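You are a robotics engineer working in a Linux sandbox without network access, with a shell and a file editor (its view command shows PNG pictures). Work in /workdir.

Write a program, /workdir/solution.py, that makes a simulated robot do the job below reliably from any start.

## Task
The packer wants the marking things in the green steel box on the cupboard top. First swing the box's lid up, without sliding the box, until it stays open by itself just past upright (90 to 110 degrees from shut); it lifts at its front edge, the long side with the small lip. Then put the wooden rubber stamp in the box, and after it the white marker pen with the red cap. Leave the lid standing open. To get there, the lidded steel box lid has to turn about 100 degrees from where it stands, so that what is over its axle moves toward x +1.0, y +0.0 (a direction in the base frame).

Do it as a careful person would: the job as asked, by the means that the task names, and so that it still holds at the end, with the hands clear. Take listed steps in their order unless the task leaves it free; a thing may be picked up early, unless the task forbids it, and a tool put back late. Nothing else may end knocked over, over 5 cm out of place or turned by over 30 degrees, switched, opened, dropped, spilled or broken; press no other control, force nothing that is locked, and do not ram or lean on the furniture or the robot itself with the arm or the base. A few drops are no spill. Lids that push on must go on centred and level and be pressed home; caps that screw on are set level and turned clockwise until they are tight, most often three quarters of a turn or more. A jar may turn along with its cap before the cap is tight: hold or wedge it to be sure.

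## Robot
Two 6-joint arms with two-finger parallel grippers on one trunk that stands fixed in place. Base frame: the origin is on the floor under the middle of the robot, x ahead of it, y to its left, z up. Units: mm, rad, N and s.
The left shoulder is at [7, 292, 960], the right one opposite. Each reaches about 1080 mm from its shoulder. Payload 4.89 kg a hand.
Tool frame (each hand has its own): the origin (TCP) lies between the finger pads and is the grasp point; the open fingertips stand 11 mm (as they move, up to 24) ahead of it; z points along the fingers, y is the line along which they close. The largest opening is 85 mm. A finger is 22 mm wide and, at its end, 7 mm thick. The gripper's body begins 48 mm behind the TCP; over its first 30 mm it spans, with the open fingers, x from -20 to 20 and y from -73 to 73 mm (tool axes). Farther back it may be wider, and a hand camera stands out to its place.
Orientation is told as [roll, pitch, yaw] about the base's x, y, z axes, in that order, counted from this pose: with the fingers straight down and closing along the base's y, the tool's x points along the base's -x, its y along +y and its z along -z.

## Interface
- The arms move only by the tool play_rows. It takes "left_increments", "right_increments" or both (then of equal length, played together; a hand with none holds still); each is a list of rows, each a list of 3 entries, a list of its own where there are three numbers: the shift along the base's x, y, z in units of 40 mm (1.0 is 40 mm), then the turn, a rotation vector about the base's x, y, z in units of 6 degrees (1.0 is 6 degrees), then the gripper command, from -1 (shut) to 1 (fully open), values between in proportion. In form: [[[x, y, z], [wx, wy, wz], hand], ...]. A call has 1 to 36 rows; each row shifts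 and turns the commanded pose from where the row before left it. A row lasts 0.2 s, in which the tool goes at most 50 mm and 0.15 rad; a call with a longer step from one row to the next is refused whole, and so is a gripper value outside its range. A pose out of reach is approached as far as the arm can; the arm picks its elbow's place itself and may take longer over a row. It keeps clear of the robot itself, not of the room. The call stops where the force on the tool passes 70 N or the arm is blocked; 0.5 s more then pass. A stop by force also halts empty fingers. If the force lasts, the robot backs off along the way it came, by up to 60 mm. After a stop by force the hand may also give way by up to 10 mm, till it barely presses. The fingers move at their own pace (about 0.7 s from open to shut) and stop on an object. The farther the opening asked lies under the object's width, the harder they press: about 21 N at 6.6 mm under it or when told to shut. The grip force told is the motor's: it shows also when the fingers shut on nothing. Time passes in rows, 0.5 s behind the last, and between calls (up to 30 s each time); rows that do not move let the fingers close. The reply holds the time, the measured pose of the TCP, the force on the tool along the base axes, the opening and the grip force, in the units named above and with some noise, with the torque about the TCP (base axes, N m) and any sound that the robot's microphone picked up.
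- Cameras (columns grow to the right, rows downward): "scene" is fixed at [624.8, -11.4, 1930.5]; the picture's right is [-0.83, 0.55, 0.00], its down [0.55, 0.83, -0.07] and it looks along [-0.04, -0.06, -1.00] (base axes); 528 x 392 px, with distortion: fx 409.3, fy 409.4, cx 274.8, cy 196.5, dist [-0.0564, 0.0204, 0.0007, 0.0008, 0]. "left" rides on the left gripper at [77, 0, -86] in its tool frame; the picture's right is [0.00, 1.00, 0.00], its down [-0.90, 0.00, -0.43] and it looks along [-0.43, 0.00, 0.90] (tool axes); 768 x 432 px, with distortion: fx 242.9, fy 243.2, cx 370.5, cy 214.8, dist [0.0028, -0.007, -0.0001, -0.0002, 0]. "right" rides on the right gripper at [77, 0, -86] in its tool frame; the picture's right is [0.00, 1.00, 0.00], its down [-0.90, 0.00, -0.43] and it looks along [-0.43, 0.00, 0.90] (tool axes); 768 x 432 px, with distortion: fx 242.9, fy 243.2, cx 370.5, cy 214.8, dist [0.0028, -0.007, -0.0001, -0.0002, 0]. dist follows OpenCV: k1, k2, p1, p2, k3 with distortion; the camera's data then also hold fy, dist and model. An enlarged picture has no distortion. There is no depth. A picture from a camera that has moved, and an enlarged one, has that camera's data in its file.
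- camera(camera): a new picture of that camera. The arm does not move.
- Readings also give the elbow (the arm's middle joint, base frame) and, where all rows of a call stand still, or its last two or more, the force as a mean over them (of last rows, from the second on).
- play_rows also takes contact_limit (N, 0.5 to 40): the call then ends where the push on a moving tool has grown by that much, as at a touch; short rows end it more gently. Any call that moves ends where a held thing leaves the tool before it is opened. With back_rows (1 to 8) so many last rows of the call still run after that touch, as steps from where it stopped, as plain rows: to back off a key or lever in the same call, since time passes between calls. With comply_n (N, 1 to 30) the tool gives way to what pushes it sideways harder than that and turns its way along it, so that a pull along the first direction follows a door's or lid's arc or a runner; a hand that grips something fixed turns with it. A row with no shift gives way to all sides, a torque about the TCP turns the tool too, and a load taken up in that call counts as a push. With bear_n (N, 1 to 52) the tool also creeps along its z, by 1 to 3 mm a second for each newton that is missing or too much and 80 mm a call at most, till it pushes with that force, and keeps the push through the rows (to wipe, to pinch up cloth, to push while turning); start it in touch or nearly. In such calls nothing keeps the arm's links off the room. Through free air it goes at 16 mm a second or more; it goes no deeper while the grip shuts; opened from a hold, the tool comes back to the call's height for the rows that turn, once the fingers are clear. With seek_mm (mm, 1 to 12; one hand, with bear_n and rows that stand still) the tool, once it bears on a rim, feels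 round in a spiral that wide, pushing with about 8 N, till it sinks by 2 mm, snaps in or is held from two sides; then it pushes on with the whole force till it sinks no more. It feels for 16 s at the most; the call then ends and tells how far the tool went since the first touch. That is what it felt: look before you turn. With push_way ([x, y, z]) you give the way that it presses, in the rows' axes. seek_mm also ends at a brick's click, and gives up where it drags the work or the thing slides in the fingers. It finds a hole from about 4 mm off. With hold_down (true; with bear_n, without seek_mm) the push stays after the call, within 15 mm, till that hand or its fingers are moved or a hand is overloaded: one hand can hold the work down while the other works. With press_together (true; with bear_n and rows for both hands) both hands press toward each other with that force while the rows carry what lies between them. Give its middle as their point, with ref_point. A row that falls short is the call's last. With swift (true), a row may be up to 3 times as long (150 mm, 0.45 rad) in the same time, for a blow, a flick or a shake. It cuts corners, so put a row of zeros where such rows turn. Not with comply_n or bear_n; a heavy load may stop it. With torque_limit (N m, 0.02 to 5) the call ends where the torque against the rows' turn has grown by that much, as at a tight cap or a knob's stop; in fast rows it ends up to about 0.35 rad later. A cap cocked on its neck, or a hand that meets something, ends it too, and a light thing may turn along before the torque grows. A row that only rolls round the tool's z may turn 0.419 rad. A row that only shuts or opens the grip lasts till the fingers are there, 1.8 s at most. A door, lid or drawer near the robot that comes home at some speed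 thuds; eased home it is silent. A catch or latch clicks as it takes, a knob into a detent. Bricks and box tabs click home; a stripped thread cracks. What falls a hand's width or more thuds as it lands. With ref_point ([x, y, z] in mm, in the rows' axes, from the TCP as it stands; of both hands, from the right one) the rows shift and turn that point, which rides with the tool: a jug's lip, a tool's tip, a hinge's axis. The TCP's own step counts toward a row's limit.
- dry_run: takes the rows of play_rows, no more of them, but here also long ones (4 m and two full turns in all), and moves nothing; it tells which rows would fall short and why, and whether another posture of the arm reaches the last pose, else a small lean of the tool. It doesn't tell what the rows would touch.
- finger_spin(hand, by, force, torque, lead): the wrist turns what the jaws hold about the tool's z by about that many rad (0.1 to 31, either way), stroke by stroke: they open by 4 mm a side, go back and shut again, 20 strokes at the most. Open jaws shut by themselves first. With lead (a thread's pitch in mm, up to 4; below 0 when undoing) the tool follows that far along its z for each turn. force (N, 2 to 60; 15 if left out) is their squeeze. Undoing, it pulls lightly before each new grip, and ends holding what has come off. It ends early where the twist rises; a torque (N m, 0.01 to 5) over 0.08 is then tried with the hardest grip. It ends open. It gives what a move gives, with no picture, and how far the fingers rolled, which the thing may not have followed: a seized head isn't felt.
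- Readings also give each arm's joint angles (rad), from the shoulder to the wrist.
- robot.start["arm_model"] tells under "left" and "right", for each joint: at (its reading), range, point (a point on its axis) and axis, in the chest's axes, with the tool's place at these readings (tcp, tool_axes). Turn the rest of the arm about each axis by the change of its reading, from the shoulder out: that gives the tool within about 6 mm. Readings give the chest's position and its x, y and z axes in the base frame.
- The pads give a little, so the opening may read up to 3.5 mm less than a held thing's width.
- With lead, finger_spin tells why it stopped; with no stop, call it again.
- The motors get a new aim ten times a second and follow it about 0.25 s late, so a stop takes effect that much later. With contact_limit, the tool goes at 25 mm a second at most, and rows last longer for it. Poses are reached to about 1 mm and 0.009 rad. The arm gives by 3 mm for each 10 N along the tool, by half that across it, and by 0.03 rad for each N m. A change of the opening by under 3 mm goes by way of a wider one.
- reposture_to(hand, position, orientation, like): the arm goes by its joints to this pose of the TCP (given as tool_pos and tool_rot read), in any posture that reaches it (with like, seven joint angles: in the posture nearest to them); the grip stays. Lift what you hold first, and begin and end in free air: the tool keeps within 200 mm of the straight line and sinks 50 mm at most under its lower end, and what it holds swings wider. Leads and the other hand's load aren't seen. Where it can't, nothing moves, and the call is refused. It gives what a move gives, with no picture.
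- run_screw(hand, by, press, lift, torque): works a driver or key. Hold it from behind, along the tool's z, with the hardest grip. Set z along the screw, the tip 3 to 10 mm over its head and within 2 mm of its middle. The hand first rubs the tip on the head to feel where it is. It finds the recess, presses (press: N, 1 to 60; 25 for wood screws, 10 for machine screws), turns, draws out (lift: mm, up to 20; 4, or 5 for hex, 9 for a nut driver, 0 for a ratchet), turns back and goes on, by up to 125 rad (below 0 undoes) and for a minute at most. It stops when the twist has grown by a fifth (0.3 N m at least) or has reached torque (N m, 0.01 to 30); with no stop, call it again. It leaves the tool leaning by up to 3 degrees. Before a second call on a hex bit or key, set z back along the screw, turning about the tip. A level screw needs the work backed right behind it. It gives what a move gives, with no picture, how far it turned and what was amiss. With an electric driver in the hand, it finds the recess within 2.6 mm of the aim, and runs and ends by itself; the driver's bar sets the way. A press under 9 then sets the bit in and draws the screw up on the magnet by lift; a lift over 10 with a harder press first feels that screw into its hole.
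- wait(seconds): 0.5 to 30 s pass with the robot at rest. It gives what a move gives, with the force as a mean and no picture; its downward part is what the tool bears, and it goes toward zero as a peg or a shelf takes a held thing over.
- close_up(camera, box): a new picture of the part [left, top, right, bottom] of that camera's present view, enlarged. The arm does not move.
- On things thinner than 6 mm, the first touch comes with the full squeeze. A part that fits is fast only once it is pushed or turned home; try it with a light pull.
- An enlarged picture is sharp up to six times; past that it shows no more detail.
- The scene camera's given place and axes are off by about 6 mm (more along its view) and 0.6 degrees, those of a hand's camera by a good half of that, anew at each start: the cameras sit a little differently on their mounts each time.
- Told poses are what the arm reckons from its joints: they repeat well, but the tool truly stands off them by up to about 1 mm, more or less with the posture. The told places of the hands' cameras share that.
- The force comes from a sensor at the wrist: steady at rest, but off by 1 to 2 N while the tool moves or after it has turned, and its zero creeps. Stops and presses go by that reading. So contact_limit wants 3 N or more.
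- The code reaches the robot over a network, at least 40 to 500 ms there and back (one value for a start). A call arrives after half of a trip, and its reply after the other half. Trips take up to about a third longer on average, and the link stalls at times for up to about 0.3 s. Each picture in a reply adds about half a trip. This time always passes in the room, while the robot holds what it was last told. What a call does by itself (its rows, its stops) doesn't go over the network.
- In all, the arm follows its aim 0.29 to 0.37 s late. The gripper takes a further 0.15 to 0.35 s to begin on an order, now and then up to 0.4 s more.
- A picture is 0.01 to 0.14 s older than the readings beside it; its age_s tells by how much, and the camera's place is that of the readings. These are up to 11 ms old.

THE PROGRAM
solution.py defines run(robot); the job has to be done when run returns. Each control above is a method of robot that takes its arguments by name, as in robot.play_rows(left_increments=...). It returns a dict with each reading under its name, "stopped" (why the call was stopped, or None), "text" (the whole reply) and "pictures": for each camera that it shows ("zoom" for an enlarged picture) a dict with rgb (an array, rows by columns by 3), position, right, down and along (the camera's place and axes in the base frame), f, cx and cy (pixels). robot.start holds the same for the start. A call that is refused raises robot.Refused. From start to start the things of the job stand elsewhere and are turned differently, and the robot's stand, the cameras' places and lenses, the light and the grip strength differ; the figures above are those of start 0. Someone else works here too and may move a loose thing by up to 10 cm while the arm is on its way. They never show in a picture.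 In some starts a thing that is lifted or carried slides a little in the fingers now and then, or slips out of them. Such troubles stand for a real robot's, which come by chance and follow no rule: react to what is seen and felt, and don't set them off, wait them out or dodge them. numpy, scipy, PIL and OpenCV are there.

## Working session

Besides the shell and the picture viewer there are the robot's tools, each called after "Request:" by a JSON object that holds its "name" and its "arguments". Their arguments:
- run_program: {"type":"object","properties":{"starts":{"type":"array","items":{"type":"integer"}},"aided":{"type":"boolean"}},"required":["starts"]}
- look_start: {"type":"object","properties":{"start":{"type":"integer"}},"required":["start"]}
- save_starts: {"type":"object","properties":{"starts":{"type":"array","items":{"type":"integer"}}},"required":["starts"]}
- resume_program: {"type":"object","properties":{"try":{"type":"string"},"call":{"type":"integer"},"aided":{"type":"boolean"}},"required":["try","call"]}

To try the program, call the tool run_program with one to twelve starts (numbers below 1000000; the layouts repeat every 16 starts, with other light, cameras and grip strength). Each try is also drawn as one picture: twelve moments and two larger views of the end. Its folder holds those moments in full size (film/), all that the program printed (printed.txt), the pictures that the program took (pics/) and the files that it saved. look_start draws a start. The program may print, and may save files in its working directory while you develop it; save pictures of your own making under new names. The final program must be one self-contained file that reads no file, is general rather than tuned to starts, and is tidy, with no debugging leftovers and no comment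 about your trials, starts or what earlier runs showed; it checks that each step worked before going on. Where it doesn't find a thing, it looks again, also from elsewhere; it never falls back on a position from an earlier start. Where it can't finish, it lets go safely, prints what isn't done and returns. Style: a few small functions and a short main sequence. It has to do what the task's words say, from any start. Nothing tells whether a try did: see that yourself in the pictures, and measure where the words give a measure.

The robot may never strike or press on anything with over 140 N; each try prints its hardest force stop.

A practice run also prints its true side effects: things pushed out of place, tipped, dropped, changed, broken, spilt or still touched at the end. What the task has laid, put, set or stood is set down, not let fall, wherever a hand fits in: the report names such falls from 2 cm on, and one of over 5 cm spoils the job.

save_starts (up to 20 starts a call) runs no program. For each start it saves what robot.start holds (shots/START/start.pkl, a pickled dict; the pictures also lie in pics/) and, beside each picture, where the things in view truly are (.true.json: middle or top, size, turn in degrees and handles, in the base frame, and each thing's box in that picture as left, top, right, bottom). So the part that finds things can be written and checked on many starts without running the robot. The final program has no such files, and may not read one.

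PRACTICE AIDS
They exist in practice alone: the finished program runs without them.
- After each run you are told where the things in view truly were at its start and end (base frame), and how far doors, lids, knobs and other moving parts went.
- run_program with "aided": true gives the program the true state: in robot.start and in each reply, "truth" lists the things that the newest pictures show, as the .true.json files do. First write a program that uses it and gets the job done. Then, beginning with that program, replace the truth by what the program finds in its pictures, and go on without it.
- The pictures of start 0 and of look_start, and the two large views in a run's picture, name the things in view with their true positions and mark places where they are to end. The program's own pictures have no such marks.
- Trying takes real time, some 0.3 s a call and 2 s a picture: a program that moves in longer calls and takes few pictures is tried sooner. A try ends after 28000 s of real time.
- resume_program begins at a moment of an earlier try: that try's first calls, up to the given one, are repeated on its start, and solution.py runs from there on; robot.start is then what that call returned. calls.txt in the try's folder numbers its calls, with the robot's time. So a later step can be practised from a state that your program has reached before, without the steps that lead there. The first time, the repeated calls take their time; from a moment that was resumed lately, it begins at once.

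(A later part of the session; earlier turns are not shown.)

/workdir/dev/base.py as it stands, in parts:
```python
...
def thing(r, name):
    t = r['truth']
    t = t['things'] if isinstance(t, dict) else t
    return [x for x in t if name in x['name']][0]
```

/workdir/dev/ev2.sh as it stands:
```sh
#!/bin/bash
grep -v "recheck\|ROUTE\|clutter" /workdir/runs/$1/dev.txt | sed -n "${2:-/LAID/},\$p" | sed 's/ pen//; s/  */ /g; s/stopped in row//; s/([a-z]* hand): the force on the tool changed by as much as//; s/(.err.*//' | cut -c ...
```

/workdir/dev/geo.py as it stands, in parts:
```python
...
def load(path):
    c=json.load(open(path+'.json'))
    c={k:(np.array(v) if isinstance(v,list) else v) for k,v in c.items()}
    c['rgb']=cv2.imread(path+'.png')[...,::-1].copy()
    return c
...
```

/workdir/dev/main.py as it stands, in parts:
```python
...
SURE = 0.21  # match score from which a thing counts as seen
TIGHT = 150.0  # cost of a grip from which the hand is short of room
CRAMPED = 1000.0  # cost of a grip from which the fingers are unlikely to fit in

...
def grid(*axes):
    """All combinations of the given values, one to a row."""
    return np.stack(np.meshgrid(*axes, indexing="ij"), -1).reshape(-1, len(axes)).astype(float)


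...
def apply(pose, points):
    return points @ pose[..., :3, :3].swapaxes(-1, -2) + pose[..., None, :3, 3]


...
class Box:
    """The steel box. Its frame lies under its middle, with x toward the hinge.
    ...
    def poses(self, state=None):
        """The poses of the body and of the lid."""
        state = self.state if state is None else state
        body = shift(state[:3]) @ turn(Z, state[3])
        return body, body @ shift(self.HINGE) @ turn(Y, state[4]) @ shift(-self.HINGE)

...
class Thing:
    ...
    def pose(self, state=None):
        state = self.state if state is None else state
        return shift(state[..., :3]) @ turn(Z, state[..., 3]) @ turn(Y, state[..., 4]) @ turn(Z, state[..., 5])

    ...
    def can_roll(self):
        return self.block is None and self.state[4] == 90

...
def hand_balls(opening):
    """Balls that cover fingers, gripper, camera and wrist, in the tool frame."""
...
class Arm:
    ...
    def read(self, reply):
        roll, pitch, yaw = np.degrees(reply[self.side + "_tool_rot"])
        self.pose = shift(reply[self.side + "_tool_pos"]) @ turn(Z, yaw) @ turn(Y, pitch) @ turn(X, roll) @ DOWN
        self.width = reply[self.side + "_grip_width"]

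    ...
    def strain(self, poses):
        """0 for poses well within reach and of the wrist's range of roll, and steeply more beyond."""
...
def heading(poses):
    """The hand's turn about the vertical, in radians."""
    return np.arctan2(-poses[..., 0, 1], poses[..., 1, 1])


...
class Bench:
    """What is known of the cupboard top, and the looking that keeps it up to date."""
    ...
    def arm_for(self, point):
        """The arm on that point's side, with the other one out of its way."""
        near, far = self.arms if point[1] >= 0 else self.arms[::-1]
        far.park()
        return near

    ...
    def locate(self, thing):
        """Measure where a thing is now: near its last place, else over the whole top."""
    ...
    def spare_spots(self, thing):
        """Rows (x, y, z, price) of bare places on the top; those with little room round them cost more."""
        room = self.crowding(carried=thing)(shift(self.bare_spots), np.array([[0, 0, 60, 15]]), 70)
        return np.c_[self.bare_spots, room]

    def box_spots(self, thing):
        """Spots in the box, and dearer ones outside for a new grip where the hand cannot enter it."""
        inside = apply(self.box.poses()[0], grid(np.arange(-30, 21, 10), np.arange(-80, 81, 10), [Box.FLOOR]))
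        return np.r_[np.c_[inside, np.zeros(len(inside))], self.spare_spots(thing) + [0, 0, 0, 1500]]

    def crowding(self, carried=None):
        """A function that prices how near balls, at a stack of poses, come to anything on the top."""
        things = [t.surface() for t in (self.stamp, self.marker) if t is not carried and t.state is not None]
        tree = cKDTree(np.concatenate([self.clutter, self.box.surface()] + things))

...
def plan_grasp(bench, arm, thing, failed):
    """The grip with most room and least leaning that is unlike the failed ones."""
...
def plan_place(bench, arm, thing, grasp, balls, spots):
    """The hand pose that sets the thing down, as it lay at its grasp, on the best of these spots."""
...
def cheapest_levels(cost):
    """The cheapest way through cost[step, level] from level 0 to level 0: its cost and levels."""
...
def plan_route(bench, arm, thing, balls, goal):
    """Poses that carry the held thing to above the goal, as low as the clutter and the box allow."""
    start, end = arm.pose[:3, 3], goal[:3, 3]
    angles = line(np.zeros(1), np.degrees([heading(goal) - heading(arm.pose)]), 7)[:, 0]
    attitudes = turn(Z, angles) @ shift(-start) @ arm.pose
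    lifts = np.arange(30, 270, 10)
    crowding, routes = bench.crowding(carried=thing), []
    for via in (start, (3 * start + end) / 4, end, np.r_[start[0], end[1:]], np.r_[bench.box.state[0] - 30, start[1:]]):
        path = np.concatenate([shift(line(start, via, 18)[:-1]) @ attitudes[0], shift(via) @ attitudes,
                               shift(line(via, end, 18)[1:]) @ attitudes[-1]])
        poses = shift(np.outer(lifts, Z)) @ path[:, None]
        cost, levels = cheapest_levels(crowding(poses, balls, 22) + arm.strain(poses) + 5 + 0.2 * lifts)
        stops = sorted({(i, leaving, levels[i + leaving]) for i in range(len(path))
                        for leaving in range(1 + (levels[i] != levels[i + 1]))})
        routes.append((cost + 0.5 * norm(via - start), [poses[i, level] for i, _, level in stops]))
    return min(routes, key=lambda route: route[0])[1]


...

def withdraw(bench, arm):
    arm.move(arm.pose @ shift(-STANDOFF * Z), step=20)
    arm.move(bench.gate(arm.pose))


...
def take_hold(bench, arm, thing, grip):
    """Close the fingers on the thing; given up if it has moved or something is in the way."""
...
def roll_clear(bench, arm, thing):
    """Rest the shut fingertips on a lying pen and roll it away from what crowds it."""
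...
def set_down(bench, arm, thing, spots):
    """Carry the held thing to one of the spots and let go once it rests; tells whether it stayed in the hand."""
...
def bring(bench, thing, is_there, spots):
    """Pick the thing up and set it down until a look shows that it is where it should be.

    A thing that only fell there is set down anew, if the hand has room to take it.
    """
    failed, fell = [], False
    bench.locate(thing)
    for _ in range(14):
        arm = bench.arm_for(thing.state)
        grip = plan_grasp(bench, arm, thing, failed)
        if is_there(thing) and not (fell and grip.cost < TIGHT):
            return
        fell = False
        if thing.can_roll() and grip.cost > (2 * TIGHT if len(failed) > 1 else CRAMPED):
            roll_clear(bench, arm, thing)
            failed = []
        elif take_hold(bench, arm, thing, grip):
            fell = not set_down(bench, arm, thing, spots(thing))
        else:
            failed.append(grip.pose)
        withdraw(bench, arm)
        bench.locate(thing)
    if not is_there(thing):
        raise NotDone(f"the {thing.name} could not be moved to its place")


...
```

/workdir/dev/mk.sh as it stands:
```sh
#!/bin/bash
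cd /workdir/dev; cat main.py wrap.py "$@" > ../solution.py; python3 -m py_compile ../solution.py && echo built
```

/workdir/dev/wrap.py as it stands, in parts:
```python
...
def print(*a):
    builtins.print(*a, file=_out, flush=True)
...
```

Request:
{"name": "run_program", "arguments": {"starts": [122,124,125,126], "aided": true}}

```text
start 122: the program ran to its end; ended at 240 s after 111 calls; force stops 0; side effects: none; picture: runs/043_start122/film.png
truly, at the start (base frame, mm): lidded steel box lid middle [748.0, -50.0, 926.0], turned to -0.0 degrees (shut 0.0, open 105.0); rubber stamp middle [714.0, -259.0, 889.0], turned 167.0 degrees; marker pen middle [750.0, 190.0, 859.0], turned -180.0 degrees
truly, at the end (base frame, mm): lidded steel box lid middle [880.0, -50.0, 984.0], turned to 105.0 degrees (shut 0.0, open 105.0); rubber stamp middle [714.0, -259.0, 889.0], turned 167.0 degrees; cash box top [750.0, -50.0, 854.0], turned -90.0 degrees; marker pen middle [753.0, 0.0, 864.0], turned -136.0 degrees; order card middle [738.0, -420.0, 851.0], turned -86.0 degrees
truly, parts that move: lidded steel box lid turns from 0 (shut) to 105 (open) degrees: -0 at the start, -0 to 105 on the way, 105 at the end; kitchen scale tare button slides from 0 (shut) to 2 (open) mm: -0 at the start, -0 to -0 on the way, -0 at the end; spray bottle trigger turns from 0 (shut) to 20 (open) degrees: -0 at the start, -0 to -0 on the way, -0 at the end; right packing cupboard door turns from 0 (shut) to 108 (open) degrees: 0 at the start, 0 to 0 on the way, 0 at the end; left packing cupboard door turns from 0 (shut) to 108 (open) degrees: 0 at the start, 0 to 0 on the way, 0 at the end

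start 124: the program ran to its end; ended at 160 s after 77 calls; force stops 0; side effects: none; picture: runs/043_start124/film.png
truly, at the start (base frame, mm): lidded steel box lid middle [798.0, 0.0, 926.0], turned to -0.0 degrees (shut 0.0, open 105.0); rubber stamp middle [943.0, -392.0, 889.0], turned -174.0 degrees; marker pen middle [800.0, 240.0, 859.0], turned 180.0 degrees
truly, at the end (base frame, mm): lidded steel box lid middle [930.0, 0.0, 984.0], turned to 105.0 degrees (shut 0.0, open 105.0); rubber stamp middle [943.0, -392.0, 889.0], turned -174.0 degrees; cash box top [800.0, 0.0, 854.0], turned -90.0 degrees; marker pen middle [802.0, 52.0, 863.0], turned -136.0 degrees
truly, parts that move: lidded steel box lid turns from 0 (shut) to 105 (open) degrees: -0 at the start, -0 to 105 on the way, 105 at the end; kitchen scale tare button slides from 0 (shut) to 2 (open) mm: -0 at the start, -0 to -0 on the way, -0 at the end; right packing cupboard door turns from 0 (shut) to 108 (open) degrees: 0 at the start, 0 to 0 on the way, 0 at the end; left packing cupboard door turns from 0 (shut) to 108 (open) degrees: 0 at the start, 0 to 0 on the way, 0 at the end

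start 125: the program ran to its end; ended at 302 s after 128 calls; force stops 0; side effects: none; picture: runs/043_start125/film.png
truly, at the start (base frame, mm): lidded steel box lid middle [748.0, 0.0, 926.0], turned to -0.0 degrees (shut 0.0, open 105.0); rubber stamp middle [945.0, -142.0, 889.0], turned -5.0 degrees; marker pen middle [750.0, 240.0, 859.0], turned 180.0 degrees
truly, at the end (base frame, mm): lidded steel box lid middle [880.0, -1.0, 984.0], turned to 105.0 degrees (shut 0.0, open 105.0); rubber stamp middle [786.0, -208.0, 889.0], turned -6.0 degrees; cash box top [750.0, -1.0, 854.0], turned -90.0 degrees; marker pen middle [771.0, 33.0, 863.0], turned -109.0 degrees; order card middle [738.0, -370.0, 851.0], turned -86.0 degrees
truly, parts that move: lidded steel box lid turns from 0 (shut) to 105 (open) degrees: -0 at the start, -0 to 105 on the way, 105 at the end; kitchen scale tare button slides from 0 (shut) to 2 (open) mm: -0 at the start, -0 to -0 on the way, -0 at the end; spray bottle trigger turns from 0 (shut) to 20 (open) degrees: -0 at the start, -0 to -0 on the way, -0 at the end; right packing cupboard door turns from 0 (shut) to 108 (open) degrees: 0 at the start, 0 to 0 on the way, 0 at the end; left packing cupboard door turns from 0 (shut) to 108 (open) degrees: 0 at the start, 0 to 0 on the way, 0 at the end

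start 126: the program ran to its end; ended at 175 s after 77 calls; force stops 0; side effects: none; picture: runs/043_start126/film.png
truly, at the start (base frame, mm): lidded steel box lid middle [748.0, 0.0, 926.0], turned to -0.0 degrees (shut 0.0, open 105.0); rubber stamp middle [831.0, -377.0, 889.0], turned -51.0 degrees; marker pen middle [750.0, 240.0, 859.0], turned 180.0 degrees; order card middle [738.0, -370.0, 851.0], turned -86.0 degrees
truly, at the end (base frame, mm): lidded steel box lid middle [880.0, 0.0, 984.0], turned to 105.0 degrees (shut 0.0, open 105.0); rubber stamp middle [831.0, -377.0, 889.0], turned -51.0 degrees; cash box top [750.0, 0.0, 854.0], turned -90.0 degrees; marker pen middle [751.0, 53.0, 863.0], turned -136.0 degrees; order card middle [738.0, -370.0, 851.0], turned -86.0 degrees
truly, parts that move: lidded steel box lid turns from 0 (shut) to 105 (open) degrees: -0 at the start, -0 to 105 on the way, 105 at the end; kitchen scale tare button slides from 0 (shut) to 2 (open) mm: -0 at the start, -0 to -0 on the way, -0 at the end; right packing cupboard door turns from 0 (shut) to 108 (open) degrees: 0 at the start, 0 to 0 on the way, 0 at the end; spray bottle trigger turns from 0 (shut) to 20 (open) degrees: -0 at the start, -0 to -0 on the way, -0 at the end; left packing cupboard door turns from 0 (shut) to 108 (open) degrees: 0 at the start, 0 to 0 on the way, 0 at the end
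```

```bash
cd /workdir/dev; for s in 122 124 125 126; do ./ev2.sh 043_start$s | grep -v "PLACE\|Done\|END\|closed\|box True" | sed 's/find marker \[[^]]*\] \[[^]]*\]/find/' ; echo ======; done
```

```text
LAID [ -9.9 144.9 9. ] [0.4 0.4 4.6]
#70 find err [-1.4 2.7 1.6] true [739. 81. 858.] tilt 145 yaw 180.0 
#70 GRASP left [737.1 83.7 876.1] hd 1 lean 0 open [51. 17.] cost 1000026 roll 0 0.2s
#70 ROLL [734.9 90.8 891. ] hd 91 lean 20 -> [734.4 114.1 886.9]
 #73 STOP left  21  [734.1 90.3 890.1] F [-0.4, -0.2, 1.1] w 0.0
#74 ROLLED [734.1 112. 886.4] hd 91 lean 20
#80 find err [-0.5 -0.4 0.6] true [739. 91. 859.] tilt 144 yaw 179.0 
#80 GRASP left [753.1 85.2 878.9] hd 1 lean 16 open [29. 17.] cost 1518 roll 16 0.1s
#80 ROLL [736.1 92.2 891.8] hd 91 lean 10 -> [735.8 116. 889.7]
 #83 STOP left  22  [736.4 91.7 891.7] F [0.3, 0.3, 0.2] w 0.0
#84 ROLLED [737.1 115.8 890. ] hd 91 lean 10
#90 find err [-1. -2.2 -0.4] true [740. 106. 860.] tilt 54 yaw 179.0 
#90 GRASP left [734.7 109.8 880.3] hd -0 lean 19 open [29. 17.] cost 438 roll -16 0.1s
#96 picked True width 16.7 [734.6 111.8 880.2] hd -1 lean 18
 #98 STOP left  12  [745.5 0.2 884.1] F [-0.1, -0.5, 0.6] w 16.7
#99 set down [745.5 0.2 884.2] hd 45 lean 19
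#106 find err [-1.8 0.1 -4.4] true [753. 0. 864.] tilt 54 yaw -136.0 
#106 GRASP right [750.8 -0.2 878.6] hd 46 lean 0 open [51. 17.] cost 6 roll 0 0.2s
calls 111 clock 239.6
======
LAID [ -3.1 153.7 9. ] [ 0.3 -0.4 4.3]
#56 find err [-1.4 -3.4 1.4] true [797. 155. 859.] tilt 18 yaw 179.0 
#56 GRASP left [791.5 157.6 881.2] hd -2 lean 19 open [29. 17.] cost 564 roll -16 0.2s
#62 picked True width 16.8 [790.8 157.5 881.1] hd -1 lean 19
 #64 STOP left  13  [793.9 49.6 885.4] F [0.3, -0.4, 1.0] w 16.8
#65 set down [793.9 49.6 885.4] hd 44 lean 19
#71 find err [ 0. -3.3 -2.6] true [802. 52. 863.] tilt 18 yaw -136.0 
#71 GRASP left [801.7 48.3 879.4] hd 45 lean 0 open [51. 17.] cost 6 roll 0 0.2s
calls 77 clock 159.8
======
LAID [ -9.1 142.1 9. ] [-0.6 0.4 5.2]
#77 find err [-4.2 -0.9 0.6] true [743. 140. 859.] tilt 0 yaw 177.0 
#77 GRASP left [752.9 132.9 878.9] hd -3 lean 16 open [29. 17.] cost 1378 roll 16 0.2s
#77 ROLL [736.4 140.9 891.9] hd 87 lean 10 -> [737.7 164.7 889.8]
 #80 STOP left  21  [735.6 140.7 891.1] F [-0.1, -0.1, 0.2] w 0.0
#81 ROLLED [737.3 164.2 890.3] hd 87 lean 11
#87 find err [-4.2 2.4 -0.4] true [742. 128. 860.] tilt 72 yaw 179.0 
#87 GRASP left [737.3 130.4 876.1] hd 1 lean 0 open [51. 17.] cost 1000004 roll 0 0.1s
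#87 ROLL [735.2 141.3 889.7] hd 91 lean 20 -> [735. 156.8 887. ]
 #90 STOP left  21  [734.8 139.5 888.6] F [0.1, 0.6, 0.8] w 0.0
#91 ROLLED [734.8 154.1 886.1] hd 91 lean 20
#97 find err [-4.5 0.9 0.6] true [742. 137. 859.] tilt 18 yaw 179.0 
#97 GRASP left [748.2 131.8 880.4] hd -1 lean 19 open [29. 17.] cost 1401 roll 16 0.1s
#97 ROLL [735.1 139.6 891.9] hd 89 lean 10 -> [735.4 163.4 889.8]
#101 ROLLED [734.7 160. 875.3] hd 89 lean 10
#107 find err [-3.5 -2.5 0.6] true [820. 171. 859.] tilt 18 yaw 177.0 
#107 GRASP left [804.9 172. 879. ] hd -4 lean 31 open [29. 17.] cost 158 roll -8 0.1s
#113 picked True width 16.8 [803.9 172.7 879.2] hd -4 lean 31
 #115 STOP left  12  [763.5 18.2 883.4] F [-0.8, -0.2, 0.2] w 16.8
#116 set down [763.5 18.2 883.4] hd 71 lean 31
#123 find err [ 1. -1.3 -3.4] true [771. 33. 863.] tilt 18 yaw -109.0 
#123 GRASP right [770.9 27.8 880.2] hd 74 lean 10 open [39. 17.] cost 20 roll 0 0.2s
calls 128 clock 301.5
======
LAID [-21.4 144.6 9. ] [1.1 0.6 2.8]
#56 find err [-0.9 -1.8 -0.2] true [717. 223. 859.] tilt 0 yaw -180.0 
#56 GRASP left [715.6 221.2 875.3] hd -1 lean 0 open [51. 17.] cost 0 roll 0 0.1s
#63 picked True width 16.8 [715.4 224.6 874.6] hd -1 lean 0
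 #65 STOP left  12  [750.6 51.7 878.6] F [-0.2, -0.3, 0.1] w 16.8
#66 set down [750.5 51.7 878.6] hd 44 lean 0
#72 find err [ 1.7 1. -4.2] true [751. 53. 863.] tilt 0 yaw -136.0 
#72 GRASP left [752.4 53.7 877.8] hd 45 lean 0 open [51. 17.] cost 6 roll 0 0.2s
calls 77 clock 174.4
======
```

```bash
cd /workdir/dev; cp main.py main_v7.py; ./mk.sh slip.py
```

```text
built
```

Request:
{"name": "run_program", "arguments": {"starts": [127,128], "aided": true}}

```text
start 127: the program ran to its end; ended at 410 s after 161 calls; force stops 0; side effects: none; picture: runs/044_start127/film.png
truly, at the start (base frame, mm): lidded steel box lid middle [748.0, -50.0, 926.0], turned to -0.0 degrees (shut 0.0, open 105.0); rubber stamp middle [822.0, -419.0, 889.0], turned 147.0 degrees; marker pen middle [750.0, 190.0, 859.0], turned -180.0 degrees
truly, at the end (base frame, mm): lidded steel box lid middle [880.0, -50.0, 984.0], turned to 105.0 degrees (shut 0.0, open 105.0); rubber stamp middle [743.0, -105.0, 876.0], turned -74.0 degrees; cash box top [750.0, -50.0, 854.0], turned -90.0 degrees; marker pen middle [751.0, -1.0, 862.0], turned 141.0 degrees; order card middle [738.0, -420.0, 851.0], turned -86.0 degrees
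truly, parts that move: lidded steel box lid turns from 0 (shut) to 105 (open) degrees: -0 at the start, -0 to 105 on the way, 105 at the end; kitchen scale tare button slides from 0 (shut) to 2 (open) mm: -0 at the start, -0 to -0 on the way, -0 at the end; right packing cupboard door turns from 0 (shut) to 108 (open) degrees: 0 at the start, 0 to 0 on the way, 0 at the end; spray bottle trigger turns from 0 (shut) to 20 (open) degrees: -0 at the start, -0 to -0 on the way, -0 at the end; left packing cupboard door turns from 0 (shut) to 108 (open) degrees: 0 at the start, 0 to 0 on the way, 0 at the end

start 128: the program ran to its end; ended at 269 s after 130 calls; force stops 0; side effects: none; picture: runs/044_start128/film.png
truly, at the start (base frame, mm): lidded steel box lid middle [798.0, -50.0, 926.0], turned to -0.0 degrees (shut 0.0, open 105.0); rubber stamp middle [853.0, -327.0, 889.0], turned -103.0 degrees; marker pen middle [800.0, 190.0, 859.0], turned -180.0 degrees
truly, at the end (base frame, mm): lidded steel box lid middle [930.0, -50.0, 984.0], turned to 105.0 degrees (shut 0.0, open 105.0); rubber stamp middle [855.0, -56.0, 876.0], turned 91.0 degrees; cash box top [800.0, -50.0, 854.0], turned -90.0 degrees; marker pen middle [803.0, -10.0, 862.0], turned -134.0 degrees
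truly, parts that move: lidded steel box lid turns from 0 (shut) to 105 (open) degrees: -0 at the start, -0 to 105 on the way, 105 at the end; kitchen scale tare button slides from 0 (shut) to 2 (open) mm: -0 at the start, -0 to -0 on the way, -0 at the end; right packing cupboard door turns from 0 (shut) to 108 (open) degrees: 0 at the start, 0 to 0 on the way, 0 at the end; spray bottle trigger turns from 0 (shut) to 20 (open) degrees: -0 at the start, -0 to -0 on the way, -0 at the end; left packing cupboard door turns from 0 (shut) to 108 (open) degrees: 0 at the start, 0 to 0 on the way, 0 at the end
```

Request:
{"name": "run_program", "arguments": {"starts": [129,130,131,132,133,134,135,136,137,138], "aided": true}}

```text
start 129: the program ran to its end; ended at 234 s after 114 calls; force stops 0; side effects: stamp on the floor; stamp was dropped, not set down; rubber stamp was let fall 9 cm into its place; picture: runs/045_start129/film.png
truly, at the start (base frame, mm): lidded steel box lid middle [798.0, 0.0, 926.0], turned to -0.0 degrees (shut 0.0, open 105.0); rubber stamp middle [764.0, -188.0, 889.0], turned -176.0 degrees; marker pen middle [800.0, 240.0, 859.0], turned 180.0 degrees
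truly, at the end (base frame, mm): lidded steel box lid middle [930.0, 0.0, 984.0], turned to 105.0 degrees (shut 0.0, open 105.0); rubber stamp middle [697.0, -174.0, 16.0], turned -51.0 degrees; cash box top [800.0, 0.0, 854.0], turned -90.0 degrees; marker pen middle [800.0, 240.0, 859.0], turned 180.0 degrees
truly, parts that move: lidded steel box lid turns from 0 (shut) to 105 (open) degrees: -0 at the start, -0 to 105 on the way, 105 at the end; kitchen scale tare button slides from 0 (shut) to 2 (open) mm: -0 at the start, -0 to -0 on the way, -0 at the end; right packing cupboard door turns from 0 (shut) to 108 (open) degrees: 0 at the start, 0 to 0 on the way, -0 at the end; spray bottle trigger turns from 0 (shut) to 20 (open) degrees: -0 at the start, -0 to -0 on the way, -0 at the end; left packing cupboard door turns from 0 (shut) to 108 (open) degrees: 0 at the start, 0 to 0 on the way, 0 at the end

start 130: the program ran to its end; ended at 293 s after 131 calls; force stops 0; side effects: none; picture: runs/045_start130/film.png
truly, at the start (base frame, mm): lidded steel box lid middle [798.0, -50.0, 926.0], turned to -0.0 degrees (shut 0.0, open 105.0); rubber stamp middle [865.0, -329.0, 889.0], turned -92.0 degrees; marker pen middle [800.0, 190.0, 859.0], turned -180.0 degrees
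truly, at the end (base frame, mm): lidded steel box lid middle [930.0, -50.0, 984.0], turned to 105.0 degrees (shut 0.0, open 105.0); rubber stamp middle [849.0, -78.0, 876.0], turned 78.0 degrees; cash box top [800.0, -50.0, 854.0], turned -90.0 degrees; marker pen middle [800.0, -7.0, 864.0], turned -134.0 degrees
truly, parts that move: lidded steel box lid turns from 0 (shut) to 105 (open) degrees: -0 at the start, -0 to 105 on the way, 105 at the end; kitchen scale tare button slides from 0 (shut) to 2 (open) mm: -0 at the start, -0 to -0 on the way, -0 at the end; right packing cupboard door turns from 0 (shut) to 108 (open) degrees: 0 at the start, 0 to 0 on the way, 0 at the end; spray bottle trigger turns from 0 (shut) to 20 (open) degrees: -0 at the start, -0 to -0 on the way, -0 at the end; left packing cupboard door turns from 0 (shut) to 108 (open) degrees: 0 at the start, 0 to 0 on the way, 0 at the end

start 131: the program ran to its end; ended at 364 s after 150 calls; force stops 0; side effects: none; picture: runs/045_start131/film.png
truly, at the start (base frame, mm): lidded steel box lid middle [848.0, 50.0, 926.0], turned to -0.0 degrees (shut 0.0, open 105.0); rubber stamp middle [826.0, -153.0, 889.0], turned -157.0 degrees; marker pen middle [850.0, 290.0, 859.0], turned -180.0 degrees
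truly, at the end (base frame, mm): lidded steel box lid middle [980.0, 50.0, 984.0], turned to 105.0 degrees (shut 0.0, open 105.0); rubber stamp middle [818.0, -28.0, 893.0], turned -4.0 degrees; cash box top [850.0, 50.0, 854.0], turned -90.0 degrees; marker pen middle [852.0, 92.0, 863.0], turned -142.0 degrees
truly, parts that move: lidded steel box lid turns from 0 (shut) to 105 (open) degrees: -0 at the start, -0 to 105 on the way, 105 at the end; kitchen scale tare button slides from 0 (shut) to 2 (open) mm: -0 at the start, -0 to -0 on the way, -0 at the end; right packing cupboard door turns from 0 (shut) to 108 (open) degrees: 0 at the start, 0 to 0 on the way, 0 at the end; spray bottle trigger turns from 0 (shut) to 20 (open) degrees: -0 at the start, -0 to -0 on the way, -0 at the end; left packing cupboard door turns from 0 (shut) to 108 (open) degrees: 0 at the start, 0 to 0 on the way, 0 at the end

start 132: the program ran to its end; ended at 343 s after 147 calls; force stops 0; side effects: none; picture: runs/045_start132/film.png
truly, at the start (base frame, mm): lidded steel box lid middle [848.0, -50.0, 926.0], turned to -0.0 degrees (shut 0.0, open 105.0); rubber stamp middle [820.0, -281.0, 889.0], turned -64.0 degrees; marker pen middle [850.0, 190.0, 859.0], turned -180.0 degrees
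truly, at the end (base frame, mm): lidded steel box lid middle [980.0, -50.0, 984.0], turned to 105.0 degrees (shut 0.0, open 105.0); rubber stamp middle [830.0, -80.0, 876.0], turned 86.0 degrees; cash box top [850.0, -50.0, 854.0], turned -90.0 degrees; marker pen middle [821.0, 1.0, 863.0], turned -118.0 degrees
truly, parts that move: lidded steel box lid turns from 0 (shut) to 105 (open) degrees: -0 at the start, -0 to 105 on the way, 105 at the end; kitchen scale tare button slides from 0 (shut) to 2 (open) mm: -0 at the start, -0 to -0 on the way, -0 at the end; right packing cupboard door turns from 0 (shut) to 108 (open) degrees: 0 at the start, 0 to 0 on the way, 0 at the end; spray bottle trigger turns from 0 (shut) to 20 (open) degrees: -0 at the start, -0 to -0 on the way, -0 at the end; left packing cupboard door turns from 0 (shut) to 108 (open) degrees: 0 at the start, 0 to 0 on the way, 0 at the end

start 133: the program ran to its end; ended at 252 s after 117 calls; force stops 0; side effects: stamp was dropped, not set down; rubber stamp was let fall 9 cm into its place; picture: runs/045_start133/film.png
truly, at the start (base frame, mm): lidded steel box lid middle [748.0, 50.0, 926.0], turned to -0.0 degrees (shut 0.0, open 105.0); rubber stamp middle [802.0, -155.0, 889.0], turned 35.0 degrees; marker pen middle [750.0, 290.0, 859.0], turned -180.0 degrees
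truly, at the end (base frame, mm): lidded steel box lid middle [880.0, 50.0, 984.0], turned to 105.0 degrees (shut 0.0, open 105.0); rubber stamp middle [804.0, 48.0, 876.0], turned -85.0 degrees; cash box top [750.0, 50.0, 854.0], turned -90.0 degrees; marker pen middle [754.0, 99.0, 864.0], turned -139.0 degrees; order card middle [738.0, -320.0, 851.0], turned -86.0 degrees; measuring jug middle [778.0, -530.0, 922.0], turned -90.0 degrees
truly, parts that move: lidded steel box lid turns from 0 (shut) to 105 (open) degrees: -0 at the start, -0 to 105 on the way, 105 at the end; kitchen scale tare button slides from 0 (shut) to 2 (open) mm: -0 at the start, -0 to -0 on the way, -0 at the end; right packing cupboard door turns from 0 (shut) to 108 (open) degrees: 0 at the start, 0 to 0 on the way, 0 at the end; spray bottle trigger turns from 0 (shut) to 20 (open) degrees: -0 at the start, -0 to -0 on the way, -0 at the end; left packing cupboard door turns from 0 (shut) to 108 (open) degrees: 0 at the start, 0 to 0 on the way, 0 at the end

start 134: the program ran to its end; ended at 374 s after 168 calls; force stops 0; side effects: none; picture: runs/045_start134/film.png
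truly, at the start (base frame, mm): lidded steel box lid middle [798.0, 0.0, 926.0], turned to -0.0 degrees (shut 0.0, open 105.0); rubber stamp middle [936.0, -45.0, 889.0], turned -114.0 degrees; marker pen middle [800.0, 240.0, 859.0], turned 180.0 degrees
truly, at the end (base frame, mm): lidded steel box lid middle [930.0, 0.0, 984.0], turned to 105.0 degrees (shut 0.0, open 105.0); rubber stamp middle [820.0, -61.0, 893.0], turned -117.0 degrees; cash box top [800.0, 0.0, 854.0], turned -90.0 degrees; marker pen middle [800.0, 51.0, 863.0], turned -140.0 degrees
truly, parts that move: lidded steel box lid turns from 0 (shut) to 105 (open) degrees: -0 at the start, -0 to 105 on the way, 105 at the end; kitchen scale tare button slides from 0 (shut) to 2 (open) mm: -0 at the start, -0 to -0 on the way, -0 at the end; spray bottle trigger turns from 0 (shut) to 20 (open) degrees: -0 at the start, -0 to -0 on the way, -0 at the end; right packing cupboard door turns from 0 (shut) to 108 (open) degrees: 0 at the start, 0 to 0 on the way, 0 at the end; left packing cupboard door turns from 0 (shut) to 108 (open) degrees: 0 at the start, 0 to 0 on the way, 0 at the end

start 135: the program ran to its end; ended at 349 s after 158 calls; force stops 0; side effects: none; picture: runs/045_start135/film.png
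truly, at the start (base frame, mm): lidded steel box lid middle [848.0, 0.0, 926.0], turned to -0.0 degrees (shut 0.0, open 105.0); rubber stamp middle [949.0, -431.0, 889.0], turned -180.0 degrees; marker pen middle [850.0, 240.0, 859.0], turned 180.0 degrees
truly, at the end (base frame, mm): lidded steel box lid middle [980.0, 0.0, 984.0], turned to 105.0 degrees (shut 0.0, open 105.0); rubber stamp middle [870.0, -69.0, 893.0], turned 171.0 degrees; cash box top [850.0, 0.0, 854.0], turned -90.0 degrees; marker pen middle [850.0, 52.0, 863.0], turned -138.0 degrees
truly, parts that move: lidded steel box lid turns from 0 (shut) to 105 (open) degrees: -0 at the start, -0 to 105 on the way, 105 at the end; kitchen scale tare button slides from 0 (shut) to 2 (open) mm: -0 at the start, -0 to -0 on the way, -0 at the end; right packing cupboard door turns from 0 (shut) to 108 (open) degrees: 0 at the start, 0 to 0 on the way, 0 at the end; spray bottle trigger turns from 0 (shut) to 20 (open) degrees: -0 at the start, -0 to -0 on the way, -0 at the end; left packing cupboard door turns from 0 (shut) to 108 (open) degrees: 0 at the start, 0 to 0 on the way, 0 at the end

start 136: the program ran to its end; ended at 480 s after 191 calls; force stops 0; side effects: none; picture: runs/045_start136/film.png
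truly, at the start (base frame, mm): lidded steel box lid middle [798.0, -50.0, 926.0], turned to -0.0 degrees (shut 0.0, open 105.0); rubber stamp middle [957.0, -422.0, 889.0], turned -20.0 degrees; marker pen middle [800.0, 190.0, 859.0], turned 180.0 degrees
truly, at the end (base frame, mm): lidded steel box lid middle [930.0, -50.0, 984.0], turned to 105.0 degrees (shut 0.0, open 105.0); rubber stamp middle [818.0, -99.0, 870.0], turned -147.0 degrees; cash box top [800.0, -50.0, 854.0], turned -90.0 degrees; marker pen middle [826.0, -22.0, 862.0], turned -59.0 degrees
truly, parts that move: lidded steel box lid turns from 0 (shut) to 105 (open) degrees: -0 at the start, -0 to 105 on the way, 105 at the end; kitchen scale tare button slides from 0 (shut) to 2 (open) mm: -0 at the start, -0 to -0 on the way, -0 at the end; spray bottle trigger turns from 0 (shut) to 20 (open) degrees: -0 at the start, -0 to -0 on the way, -0 at the end; right packing cupboard door turns from 0 (shut) to 108 (open) degrees: 0 at the start, 0 to 0 on the way, 0 at the end; left packing cupboard door turns from 0 (shut) to 108 (open) degrees: 0 at the start, 0 to 0 on the way, 0 at the end

start 137: the program ran to its end; ended at 322 s after 147 calls; force stops 0; side effects: none; picture: runs/045_start137/film.png
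truly, at the start (base frame, mm): lidded steel box lid middle [798.0, 0.0, 926.0], turned to -0.0 degrees (shut 0.0, open 105.0); rubber stamp middle [837.0, -178.0, 889.0], turned 159.0 degrees; marker pen middle [800.0, 240.0, 859.0], turned 180.0 degrees
truly, at the end (base frame, mm): lidded steel box lid middle [930.0, 0.0, 984.0], turned to 105.0 degrees (shut 0.0, open 105.0); rubber stamp middle [784.0, -20.0, 870.0], turned -108.0 degrees; cash box top [800.0, 0.0, 854.0], turned -90.0 degrees; marker pen middle [800.0, 61.0, 863.0], turned -146.0 degrees
truly, parts that move: lidded steel box lid turns from 0 (shut) to 105 (open) degrees: -0 at the start, -0 to 105 on the way, 105 at the end; kitchen scale tare button slides from 0 (shut) to 2 (open) mm: -0 at the start, -0 to -0 on the way, -0 at the end; right packing cupboard door turns from 0 (shut) to 108 (open) degrees: 0 at the start, 0 to 0 on the way, 0 at the end; spray bottle trigger turns from 0 (shut) to 20 (open) degrees: -0 at the start, -0 to -0 on the way, -0 at the end; left packing cupboard door turns from 0 (shut) to 108 (open) degrees: 0 at the start, 0 to 0 on the way, 0 at the end

start 138: the program ran to its end; ended at 228 s after 112 calls; force stops 0; side effects: stamp on the floor; stamp was dropped, not set down; picture: runs/045_start138/film.png
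truly, at the start (base frame, mm): lidded steel box lid middle [748.0, -50.0, 926.0], turned to -0.0 degrees (shut 0.0, open 105.0); rubber stamp middle [714.0, -259.0, 889.0], turned 166.0 degrees; marker pen middle [750.0, 190.0, 859.0], turned 180.0 degrees
truly, at the end (base frame, mm): lidded steel box lid middle [880.0, -50.0, 984.0], turned to 105.0 degrees (shut 0.0, open 105.0); cash box top [750.0, -50.0, 854.0], turned -90.0 degrees; marker pen middle [750.0, 190.0, 859.0], turned 180.0 degrees; order card middle [738.0, -420.0, 851.0], turned -86.0 degrees
truly, parts that move: lidded steel box lid turns from 0 (shut) to 105 (open) degrees: -0 at the start, -0 to 105 on the way, 105 at the end; kitchen scale tare button slides from 0 (shut) to 2 (open) mm: -0 at the start, -0 to -0 on the way, -0 at the end; spray bottle trigger turns from 0 (shut) to 20 (open) degrees: -0 at the start, -0 to -0 on the way, -0 at the end; right packing cupboard door turns from 0 (shut) to 108 (open) degrees: 0 at the start, 0 to 0 on the way, 0 at the end; left packing cupboard door turns from 0 (shut) to 108 (open) degrees: 0 at the start, 0 to 0 on the way, 0 at the end
```

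```bash
cd /workdir/dev; for s in 129 133 138; do ./ev2.sh 045_start$s "/Done: open/" | grep -v "PLACE\|Done\|END\|closed\|box True" | sed 's/find \(marker\|rubber stamp\) \[[^]]*\]/find/' ; echo ======; done
```

```text
#42 find [ 765.1 -187.9 911.9 2.4 0. 0. ] err [1.1 0.1 0.9] true [ 764. -188. 911.] tilt 0 yaw -176.0 
#42 GRASP right [ 765.1 -187.9 920.3] hd -0 lean 0 open [65.3 31.3] cost 0 roll 0 0.4s
#48 picked True width 30.8 [ 765.5 -187.4 920. ] hd 0 lean 0
#50 INJECT rubber stamp [ 772. -136.9 990.6]
The rubber stamp slipped from the fingers; looking for it.
#51 set down [ 772. -136.9 990.7] hd -0 lean 0
#57 find None None 
#71 find None None 
#85 find None None 
#99 find None None 
#113 find None None 
Stopped, as the rubber stamp was not found. Not done: put the stamp in the box; put the marker in the box; check the result
calls 114 clock 233.9
======
#42 find [ 802.5 -156. 911.2 -145.3 0. 0. ] err [ 0.5 -1. 0.2] true [ 802. -155. 911.] tilt 0 yaw 35.0 
#42 GRASP right [ 802.5 -156. 919.6] hd -0 lean 0 open [65.3 31.3] cost 0 roll 0 0.4s
#48 picked True width 31.1 [ 802.8 -156.1 918.8] hd -0 lean 0
#50 INJECT rubber stamp [775.3 -39.3 981.5]
The rubber stamp slipped from the fingers; looking for it.
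#51 set down [775.3 -39.3 981.5] hd -0 lean 0
#57 find [800.2 68.1 865.2 99.5 108. 0. ] err [-1.8 0.1 -4.8] true [802. 68. 870.] tilt 108 yaw -85.0 
#58 GRASP left [804.4 25.2 920.9] hd 10 lean 10 open [50.5 16.5] cost 152 roll 0 0.2s
#62 find [ 691.8 287.2 858.2 -181.9 90. 0. ] err [ 0.2 -4.7 -0.8] true [750. 290. 859.] tilt 0 yaw -180.0 
#62 GRASP left [749.7 285.3 874.7] hd -2 lean 0 open [51. 17.] cost 2 roll 0 0.2s
#68 picked True width 16.4 [749.1 289.6 875.3] hd -2 lean 0
#70 INJECT marker [751.1 154.8 948.3]
The marker slipped from the fingers; looking for it.
#71 set down [751.1 154.9 948.3] hd 43 lean 0
#77 find [ 663.2 254.5 858.2 -181.1 90. 0. ] err [ 1.6 -5.7 -0.8] true [720. 259. 859.] tilt 18 yaw -178.0 
#77 GRASP left [721.1 253.3 874.7] hd -1 lean 0 open [51. 17.] cost 0 roll 0 0.1s
#84 picked True width 16.7 [718.1 256.3 874.2] hd -1 lean 0
#86 INJECT marker [749.6 115.7 947.8]
The marker slipped from the fingers; looking for it.
#87 set down [749.6 115.7 947.8] hd 44 lean 0
#93 find [ 713.2 73.4 858.2 -152.3 90. 0. ] err [ 0.9 -2.4 -5.8] true [764. 103. 864.] tilt 137 yaw -153.0 
#93 GRASP left [751.2 93.4 877.2] hd 28 lean 0 open [39. 17.] cost 41 roll 0 0.2s
#99 picked True width 18.4 [749.8 95.5 878.1] hd 28 lean 0
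 #101 STOP left  14  [742.8 88.3 878. ] F [0.4, -0.8, 0.6] w 18.4
#102 set down [742.8 88.3 878.1] hd 43 lean 0
#108 find [ 712.6 57.6 858.2 -138.4 90. 0. ] err [ 2.4 -2.6 -5.8] true [754. 99. 864.] tilt 126 yaw -139.0 
#108 GRASP left [756. 96.1 877.2] hd 42 lean 0 open [39. 17.] cost 40 roll 0 0.3s
#112 find [806.6 67.1 865.2 97. 108. 0. ] err [ 4.6 -0.9 -4.8] true [802. 68. 870.] tilt 108 yaw -85.0
calls 117 clock 252.4
======
#40 find [ 713.8 -260.7 913.8 166.8 0. 0. ] err [-0.2 -1.7 2.8] true [ 714. -259. 911.] tilt 0 yaw 166.
#40 GRASP right [ 713.8 -260.7 922.2] hd -0 lean 0 open [65.3 31.3] cost 0 roll 0 0.5s
#46 picked True width 31.2 [ 712.7 -258.7 922.1] hd 0 lean 0
#48 INJECT rubber stamp [ 719.9 -189.7 993.5]
The rubber stamp slipped from the fingers; looking for it.
#49 set down [ 719.9 -189.7 993.5] hd 0 lean 0
#55 find None None 
#69 find None None 
#83 find None None 
#97 find None None 
#111 find None None 
Stopped, as the rubber stamp was not found. Not done: put the stamp in the box; put the marker in the box; check the result
calls 112 clock 227.8
======
```

```bash
cd /workdir/dev; cat > drops.py <<'E'
import glob,re,numpy as np
rows=[]
for f in sorted(glob.glob('/workdir/runs/0[3-9]*_start*/dev.txt')):
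    L=open(f).read().split('\n'); bx=None
    for i,l in enumerate(L):
        if ' box True' in l and bx is None: bx=[float(x) for x in re.findall(r'-?\d+\.?\d*',l.split('[')[1])[:2]]
        if 'slipped' in l:
            inj='INJECT' in L[i-1]
            p=[float(x) for x in re.findall(r'-?\d+\.?\d*',L[i+1].split('[')[1].split(']')[0])]
            t=None
            for m in L[i+2:i+8]:
                if 'find' in m and 'true [' in m: t=[float(x) for x in re.findall(r'-?\d+\.?\d*',m.split('true [')[1].split(']')[0])]; break
            rows.append((l.split()[1],inj,f.split('/')[3],p[0]-bx[0],p[1]-bx[1],p[2]-850,*( (t[0]-p[0],t[1]-p[1]) if t else (np.nan,np.nan))))
for n in('rubber','marker'):
  for inj in(False,True):
    R=[r for r in rows if r[0]==n and r[1]==inj]
    print(n,'injected' if inj else 'real',len(R),'lost',sum(np.isnan(r[6]) for r in R))
    d=np.array([r[6:8] for r in R]); 
    if len(d): print('  dx',np.sort(d[:,0]).round().tolist()); 
    if not inj:
        for r in R: print('   ',r[2],np.round(r[3:]))
    else:
        for r in R:
            if np.isnan(r[6]): print('   lost',r[2],np.round(r[3:]))
E
python3 drops.py; ls -d ../runs/0[3-9]*_start* | wc -l
```

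```text
rubber real 2 lost 0
  dx [-73.0, -36.0]
    034_start92 [  24.  -93.  134.  -36. -154.]
    035_start100 [ -26. -160.  141.  -73.  -62.]
rubber injected 42 lost 2
  dx [-70.0, -61.0, -38.0, -28.0, -18.0, -16.0, -8.0, -6.0, -6.0, -4.0, -2.0, -1.0, 0.0, 1.0, 2.0, 2.0, 2.0, 4.0, 4.0, 5.0, 5.0, 5.0, 8.0, 9.0, 9.0, 9.0, 11.0, 12.0, 12.0, 13.0, 13.0, 14.0, 19.0, 19.0, 19.0, 24.0, 25.0, 27.0, 27.0, 92.0, nan, nan]
   lost 045_start129 [ -28. -138.  141.   nan   nan]
   lost 045_start138 [ -29. -137.  144.   nan   nan]
marker real 8 lost 0
  dx [-12.0, -6.0, 18.0, 20.0, 20.0, 44.0, 59.0, 90.0]
    037_start109 [-27. 169. 102.  -6. -12.]
    037_start109 [-28. 174.  96. -12. -22.]
    037_start113 [-31. 276.  60.  90. -14.]
    038_start119 [-69. 151. 106.  59. -20.]
    039_start120 [ -6.  36.  80.  44. -45.]
    039_start122 [-38. 166. 100.  20. -16.]
    039_start122 [-56. 166. 100.  20. -22.]
    042_start121 [-22. 156.  99.  18. -26.]
marker injected 42 lost 1
  dx [-33.0, -33.0, -31.0, -28.0, -27.0, -26.0, -18.0, -18.0, -17.0, -8.0, -7.0, -7.0, -6.0, -5.0, -1.0, -1.0, -0.0, -0.0, 1.0, 1.0, 1.0, 2.0, 2.0, 2.0, 2.0, 4.0, 4.0, 4.0, 5.0, 5.0, 6.0, 6.0, 8.0, 10.0, 12.0, 12.0, 12.0, 14.0, 15.0, 22.0, 57.0, nan]
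   lost 037_start112 [-30. 173. 110.  nan  nan]
75
```

```bash
cd /workdir/dev; python3 - <<'E'
s=open('main.py').read()
a=s.index('    failed, fell = [], False'); b=s.index('        withdraw(bench, arm)\n        bench.locate(thing)')
s=s[:a]+'''    failed, fell = [], False
    bench.locate(thing)
    for _ in range(14):
        arm = bench.arm_for(thing.state)
        grip = plan_grasp(bench, arm, thing, failed)
        cramped = grip.cost + 300 * len(failed) > CRAMPED
        if is_there(thing) and (cramped or not fell):
            return
        if cramped and thing.can_roll():
            roll_clear(bench, arm, thing)
            failed = []
        elif take_hold(bench, arm, thing, grip):
            failed, fell = [], not set_down(bench, arm, thing, spots(thing))
        else:
            failed.append(grip.pose)
'''+s[b:]
s=s.replace('''TIGHT = 150.0  # cost of a grip from which the hand is short of room
''','')
s=s.replace('''        """Spots in the box, and dearer ones outside for a new grip where the hand cannot enter it."""
        inside = apply(self.box.poses()[0], grid(np.arange(-30, 21, 10), np.arange(-80, 81, 10), [Box.FLOOR]))
        return np.r_[np.c_[inside, np.zeros(len(inside))], self.spare_spots(thing) + [0, 0, 0, 1500]]
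''','''        """Spots in the box, and dearer ones outside for a new grip where the hand cannot enter it."""
        inside = apply(self.box.poses()[0], grid(np.arange(-30, 21, 10), np.arange(-80, 81, 10), [Box.FLOOR]))
        return np.r_[np.c_[inside, 0.3 * self.edge_risk(inside)], self.spare_spots(thing) + [0, 0, 0, 1500]]

    def edge_risk(self, points):
        """How far the points lie toward the front edge, over which a slipping thing could tumble."""
        return np.maximum(self.box.state[0] + 20 - points[..., 0], 0)
''')
s=s.replace('''    for via in (start, (3 * start + end) / 4, end, np.r_[start[0], end[1:]], np.r_[bench.box.state[0] - 30, start[1:]]):
''','''    beside_box = [np.r_[bench.box.state[0] + x, start[1:]] for x in (-30, 0, 20)]
    for via in [start, (3 * start + end) / 4, end, np.r_[start[0], end[1:]]] + beside_box:
''')
s=s.replace('''        cost, levels = cheapest_levels(crowding(poses, balls, 22) + arm.strain(poses) + 5 + 0.2 * lifts)
''','''        height_price = lifts * (0.2 + bench.edge_risk(poses[..., :3, 3]) / 150)
        cost, levels = cheapest_levels(crowding(poses, balls, 22) + arm.strain(poses) + 5 + height_price)
''')
open('main.py','w').write(s)
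E
cat > t7.py <<'E'
import numpy as np, main as M, time
np.set_printoptions(precision=0,suppress=True,linewidth=200)
class R: start={'arm_model':{'left':{'point':[[7,292,0]]},'right':{'point':[[7,-292,0]]}},'chest position':[0,0,960],**{s+k:v for s in('left','right') for k,v in(('_tool_rot',[0,0,0]),('_tool_pos',[400,0,1200]),('_grip_width',85))}}
import pickle,glob
R.start=pickle.load(open(sorted(glob.glob('/workdir/shots/*/start.pkl'))[0],'rb'))
b=M.Bench(R); b.box=M.Box(np.array([800.,0,850])); b.box.state[4]=105; b.clutter=np.zeros((1,3)); b.bare_spots=np.array([[810,-300,850.]])
def go(th,st):
    th.state=np.array(st,float); arm=b.arms[int(st[1]<0)]
    g=M.plan_grasp(b,arm,th,[]); arm.pose=g.pose; arm.width=g.width
    ih=M.inv(g.pose)@th.pose(); balls=np.r_[M.hand_balls(g.width),np.c_[M.apply(ih,th.balls[:,:3]),th.balls[:,3]]]
    goal=M.plan_place(b,arm,th,g.pose,balls,b.box_spots(th)); t0=time.time(); r=M.plan_route(b,arm,th,balls,goal)
    P=np.array([p[:3,3] for p in r])-[800,0,g.pose[2,3]]
    i=np.argmin(abs(abs(P[:,1])-135))
    print(th.name,'from',g.pose[:3,3]-[800,0,850],'goal',goal[:3,3]-[800,0,850],'hd %.0f'%np.degrees(M.heading(goal)),'crossing',P[i],'minx',P[:,0].min().round(),'top',P[:,2].max().round(),len(P),'%.1fs'%(time.time()-t0))
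    return goal@ih
for x,y in[(-36,-188),(-36,-259),(-30,-330),(52,-155),(34,-274),(143,-392),(157,-372),(72,-370),(37,-178)]:
    p=go(b.stamp,[800+x,y,912,20,0,0]); b.stamp.state[:3]=p[:3,3]
    go(b.marker,[800-58.5,240,859,180,90,0]); b.marker.state=None
for x,y in[(-30,200),(60,200),(-10,300),(80,260)]: go(b.marker,[800+x-58.5,y,859,180,90,0])
E
OMP_NUM_THREADS=1 python3 t7.py
```

```text
rubber stamp from [ -36. -188.   70.] goal [ 20. -70.  73.] hd -0 crossing [  20. -137.   71.] minx -36.0 top 73.0 15 0.1s
marker pen from [ -0. 240.  26.] goal [ 1. 39. 30.] hd -45 crossing [ 10. 140.  72.] minx -0.0 top 74.0 27 0.2s
rubber stamp from [ -36. -259.   70.] goal [ 20. -70.  73.] hd -0 crossing [  20. -139.   72.] minx -36.0 top 73.0 19 0.1s
marker pen from [ -0. 240.  26.] goal [ 1. 39. 30.] hd -45 crossing [ 10. 140.  72.] minx -0.0 top 74.0 27 0.2s
rubber stamp from [ -30. -330.   70.] goal [ 20. -70.  73.] hd -0 crossing [  20. -139.   72.] minx -30.0 top 73.0 22 0.1s
marker pen from [ -0. 240.  26.] goal [ 1. 39. 30.] hd -45 crossing [ 10. 140.  72.] minx -0.0 top 74.0 27 0.2s
rubber stamp from [  52. -155.   70.] goal [ 20. -70.  73.] hd 75 crossing [  47. -141.   70.] minx 20.0 top 72.0 11 0.1s
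marker pen from [ -0. 240.  26.] goal [ 1. 39. 30.] hd -45 crossing [ 10. 140.  72.] minx -0.0 top 74.0 27 0.1s
rubber stamp from [  34. -274.   70.] goal [ 20. -70.  73.] hd -0 crossing [  25. -138.   72.] minx 20.0 top 73.0 16 0.1s
marker pen from [ -0. 240.  26.] goal [ 1. 39. 30.] hd -45 crossing [ 10. 140.  72.] minx -0.0 top 74.0 27 0.1s
rubber stamp from [ 142. -392.   70.] goal [ 19. -70.  73.] hd -0 crossing [  43. -134.   72.] minx 19.0 top 73.0 26 0.1s
marker pen from [ -0. 240.  26.] goal [ 1. 39. 30.] hd -45 crossing [ 10. 140.  72.] minx -0.0 top 74.0 27 0.2s
rubber stamp from [ 156. -372.   70.] goal [ 19. -70.  73.] hd -0 crossing [  47. -134.   82.] minx 19.0 top 83.0 25 0.2s
marker pen from [ -0. 240.  26.] goal [ 1. 39. 30.] hd -45 crossing [ 10. 140.  72.] minx -0.0 top 74.0 27 0.2s
rubber stamp from [  72. -370.   70.] goal [ 20. -70.  73.] hd -0 crossing [  32. -141.   72.] minx 20.0 top 73.0 21 0.1s
marker pen from [ -0. 240.  26.] goal [ 1. 39. 30.] hd -45 crossing [ 10. 140.  72.] minx -0.0 top 74.0 27 0.1s
rubber stamp from [  37. -178.   70.] goal [ 20. -70.  73.] hd -0 crossing [  30. -132.   71.] minx 20.0 top 72.0 12 0.1s
marker pen from [ -0. 240.  26.] goal [ 1. 39. 30.] hd -45 crossing [ 10. 140.  72.] minx -0.0 top 74.0 27 0.2s
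marker pen from [-30. 200.  26.] goal [ 1. 39. 30.] hd -45 crossing [ 11. 129.  72.] minx -30.0 top 73.0 24 0.1s
marker pen from [ 60. 200.  26.] goal [ 1. 39. 30.] hd -45 crossing [ 11. 129.  72.] minx 1.0 top 73.0 24 0.1s
marker pen from [-10. 300.  26.] goal [ 1. 39. 30.] hd -45 crossing [  8. 144.  73.] minx -10.0 top 74.0 29 0.1s
marker pen from [ 80. 260.  26.] goal [ 1. 39. 30.] hd -45 crossing [ 10. 141.  72.] minx 1.0 top 74.0 30 0.1s
```

```bash
cd /workdir/dev; ./mk.sh slip.py
```

```text
built
```

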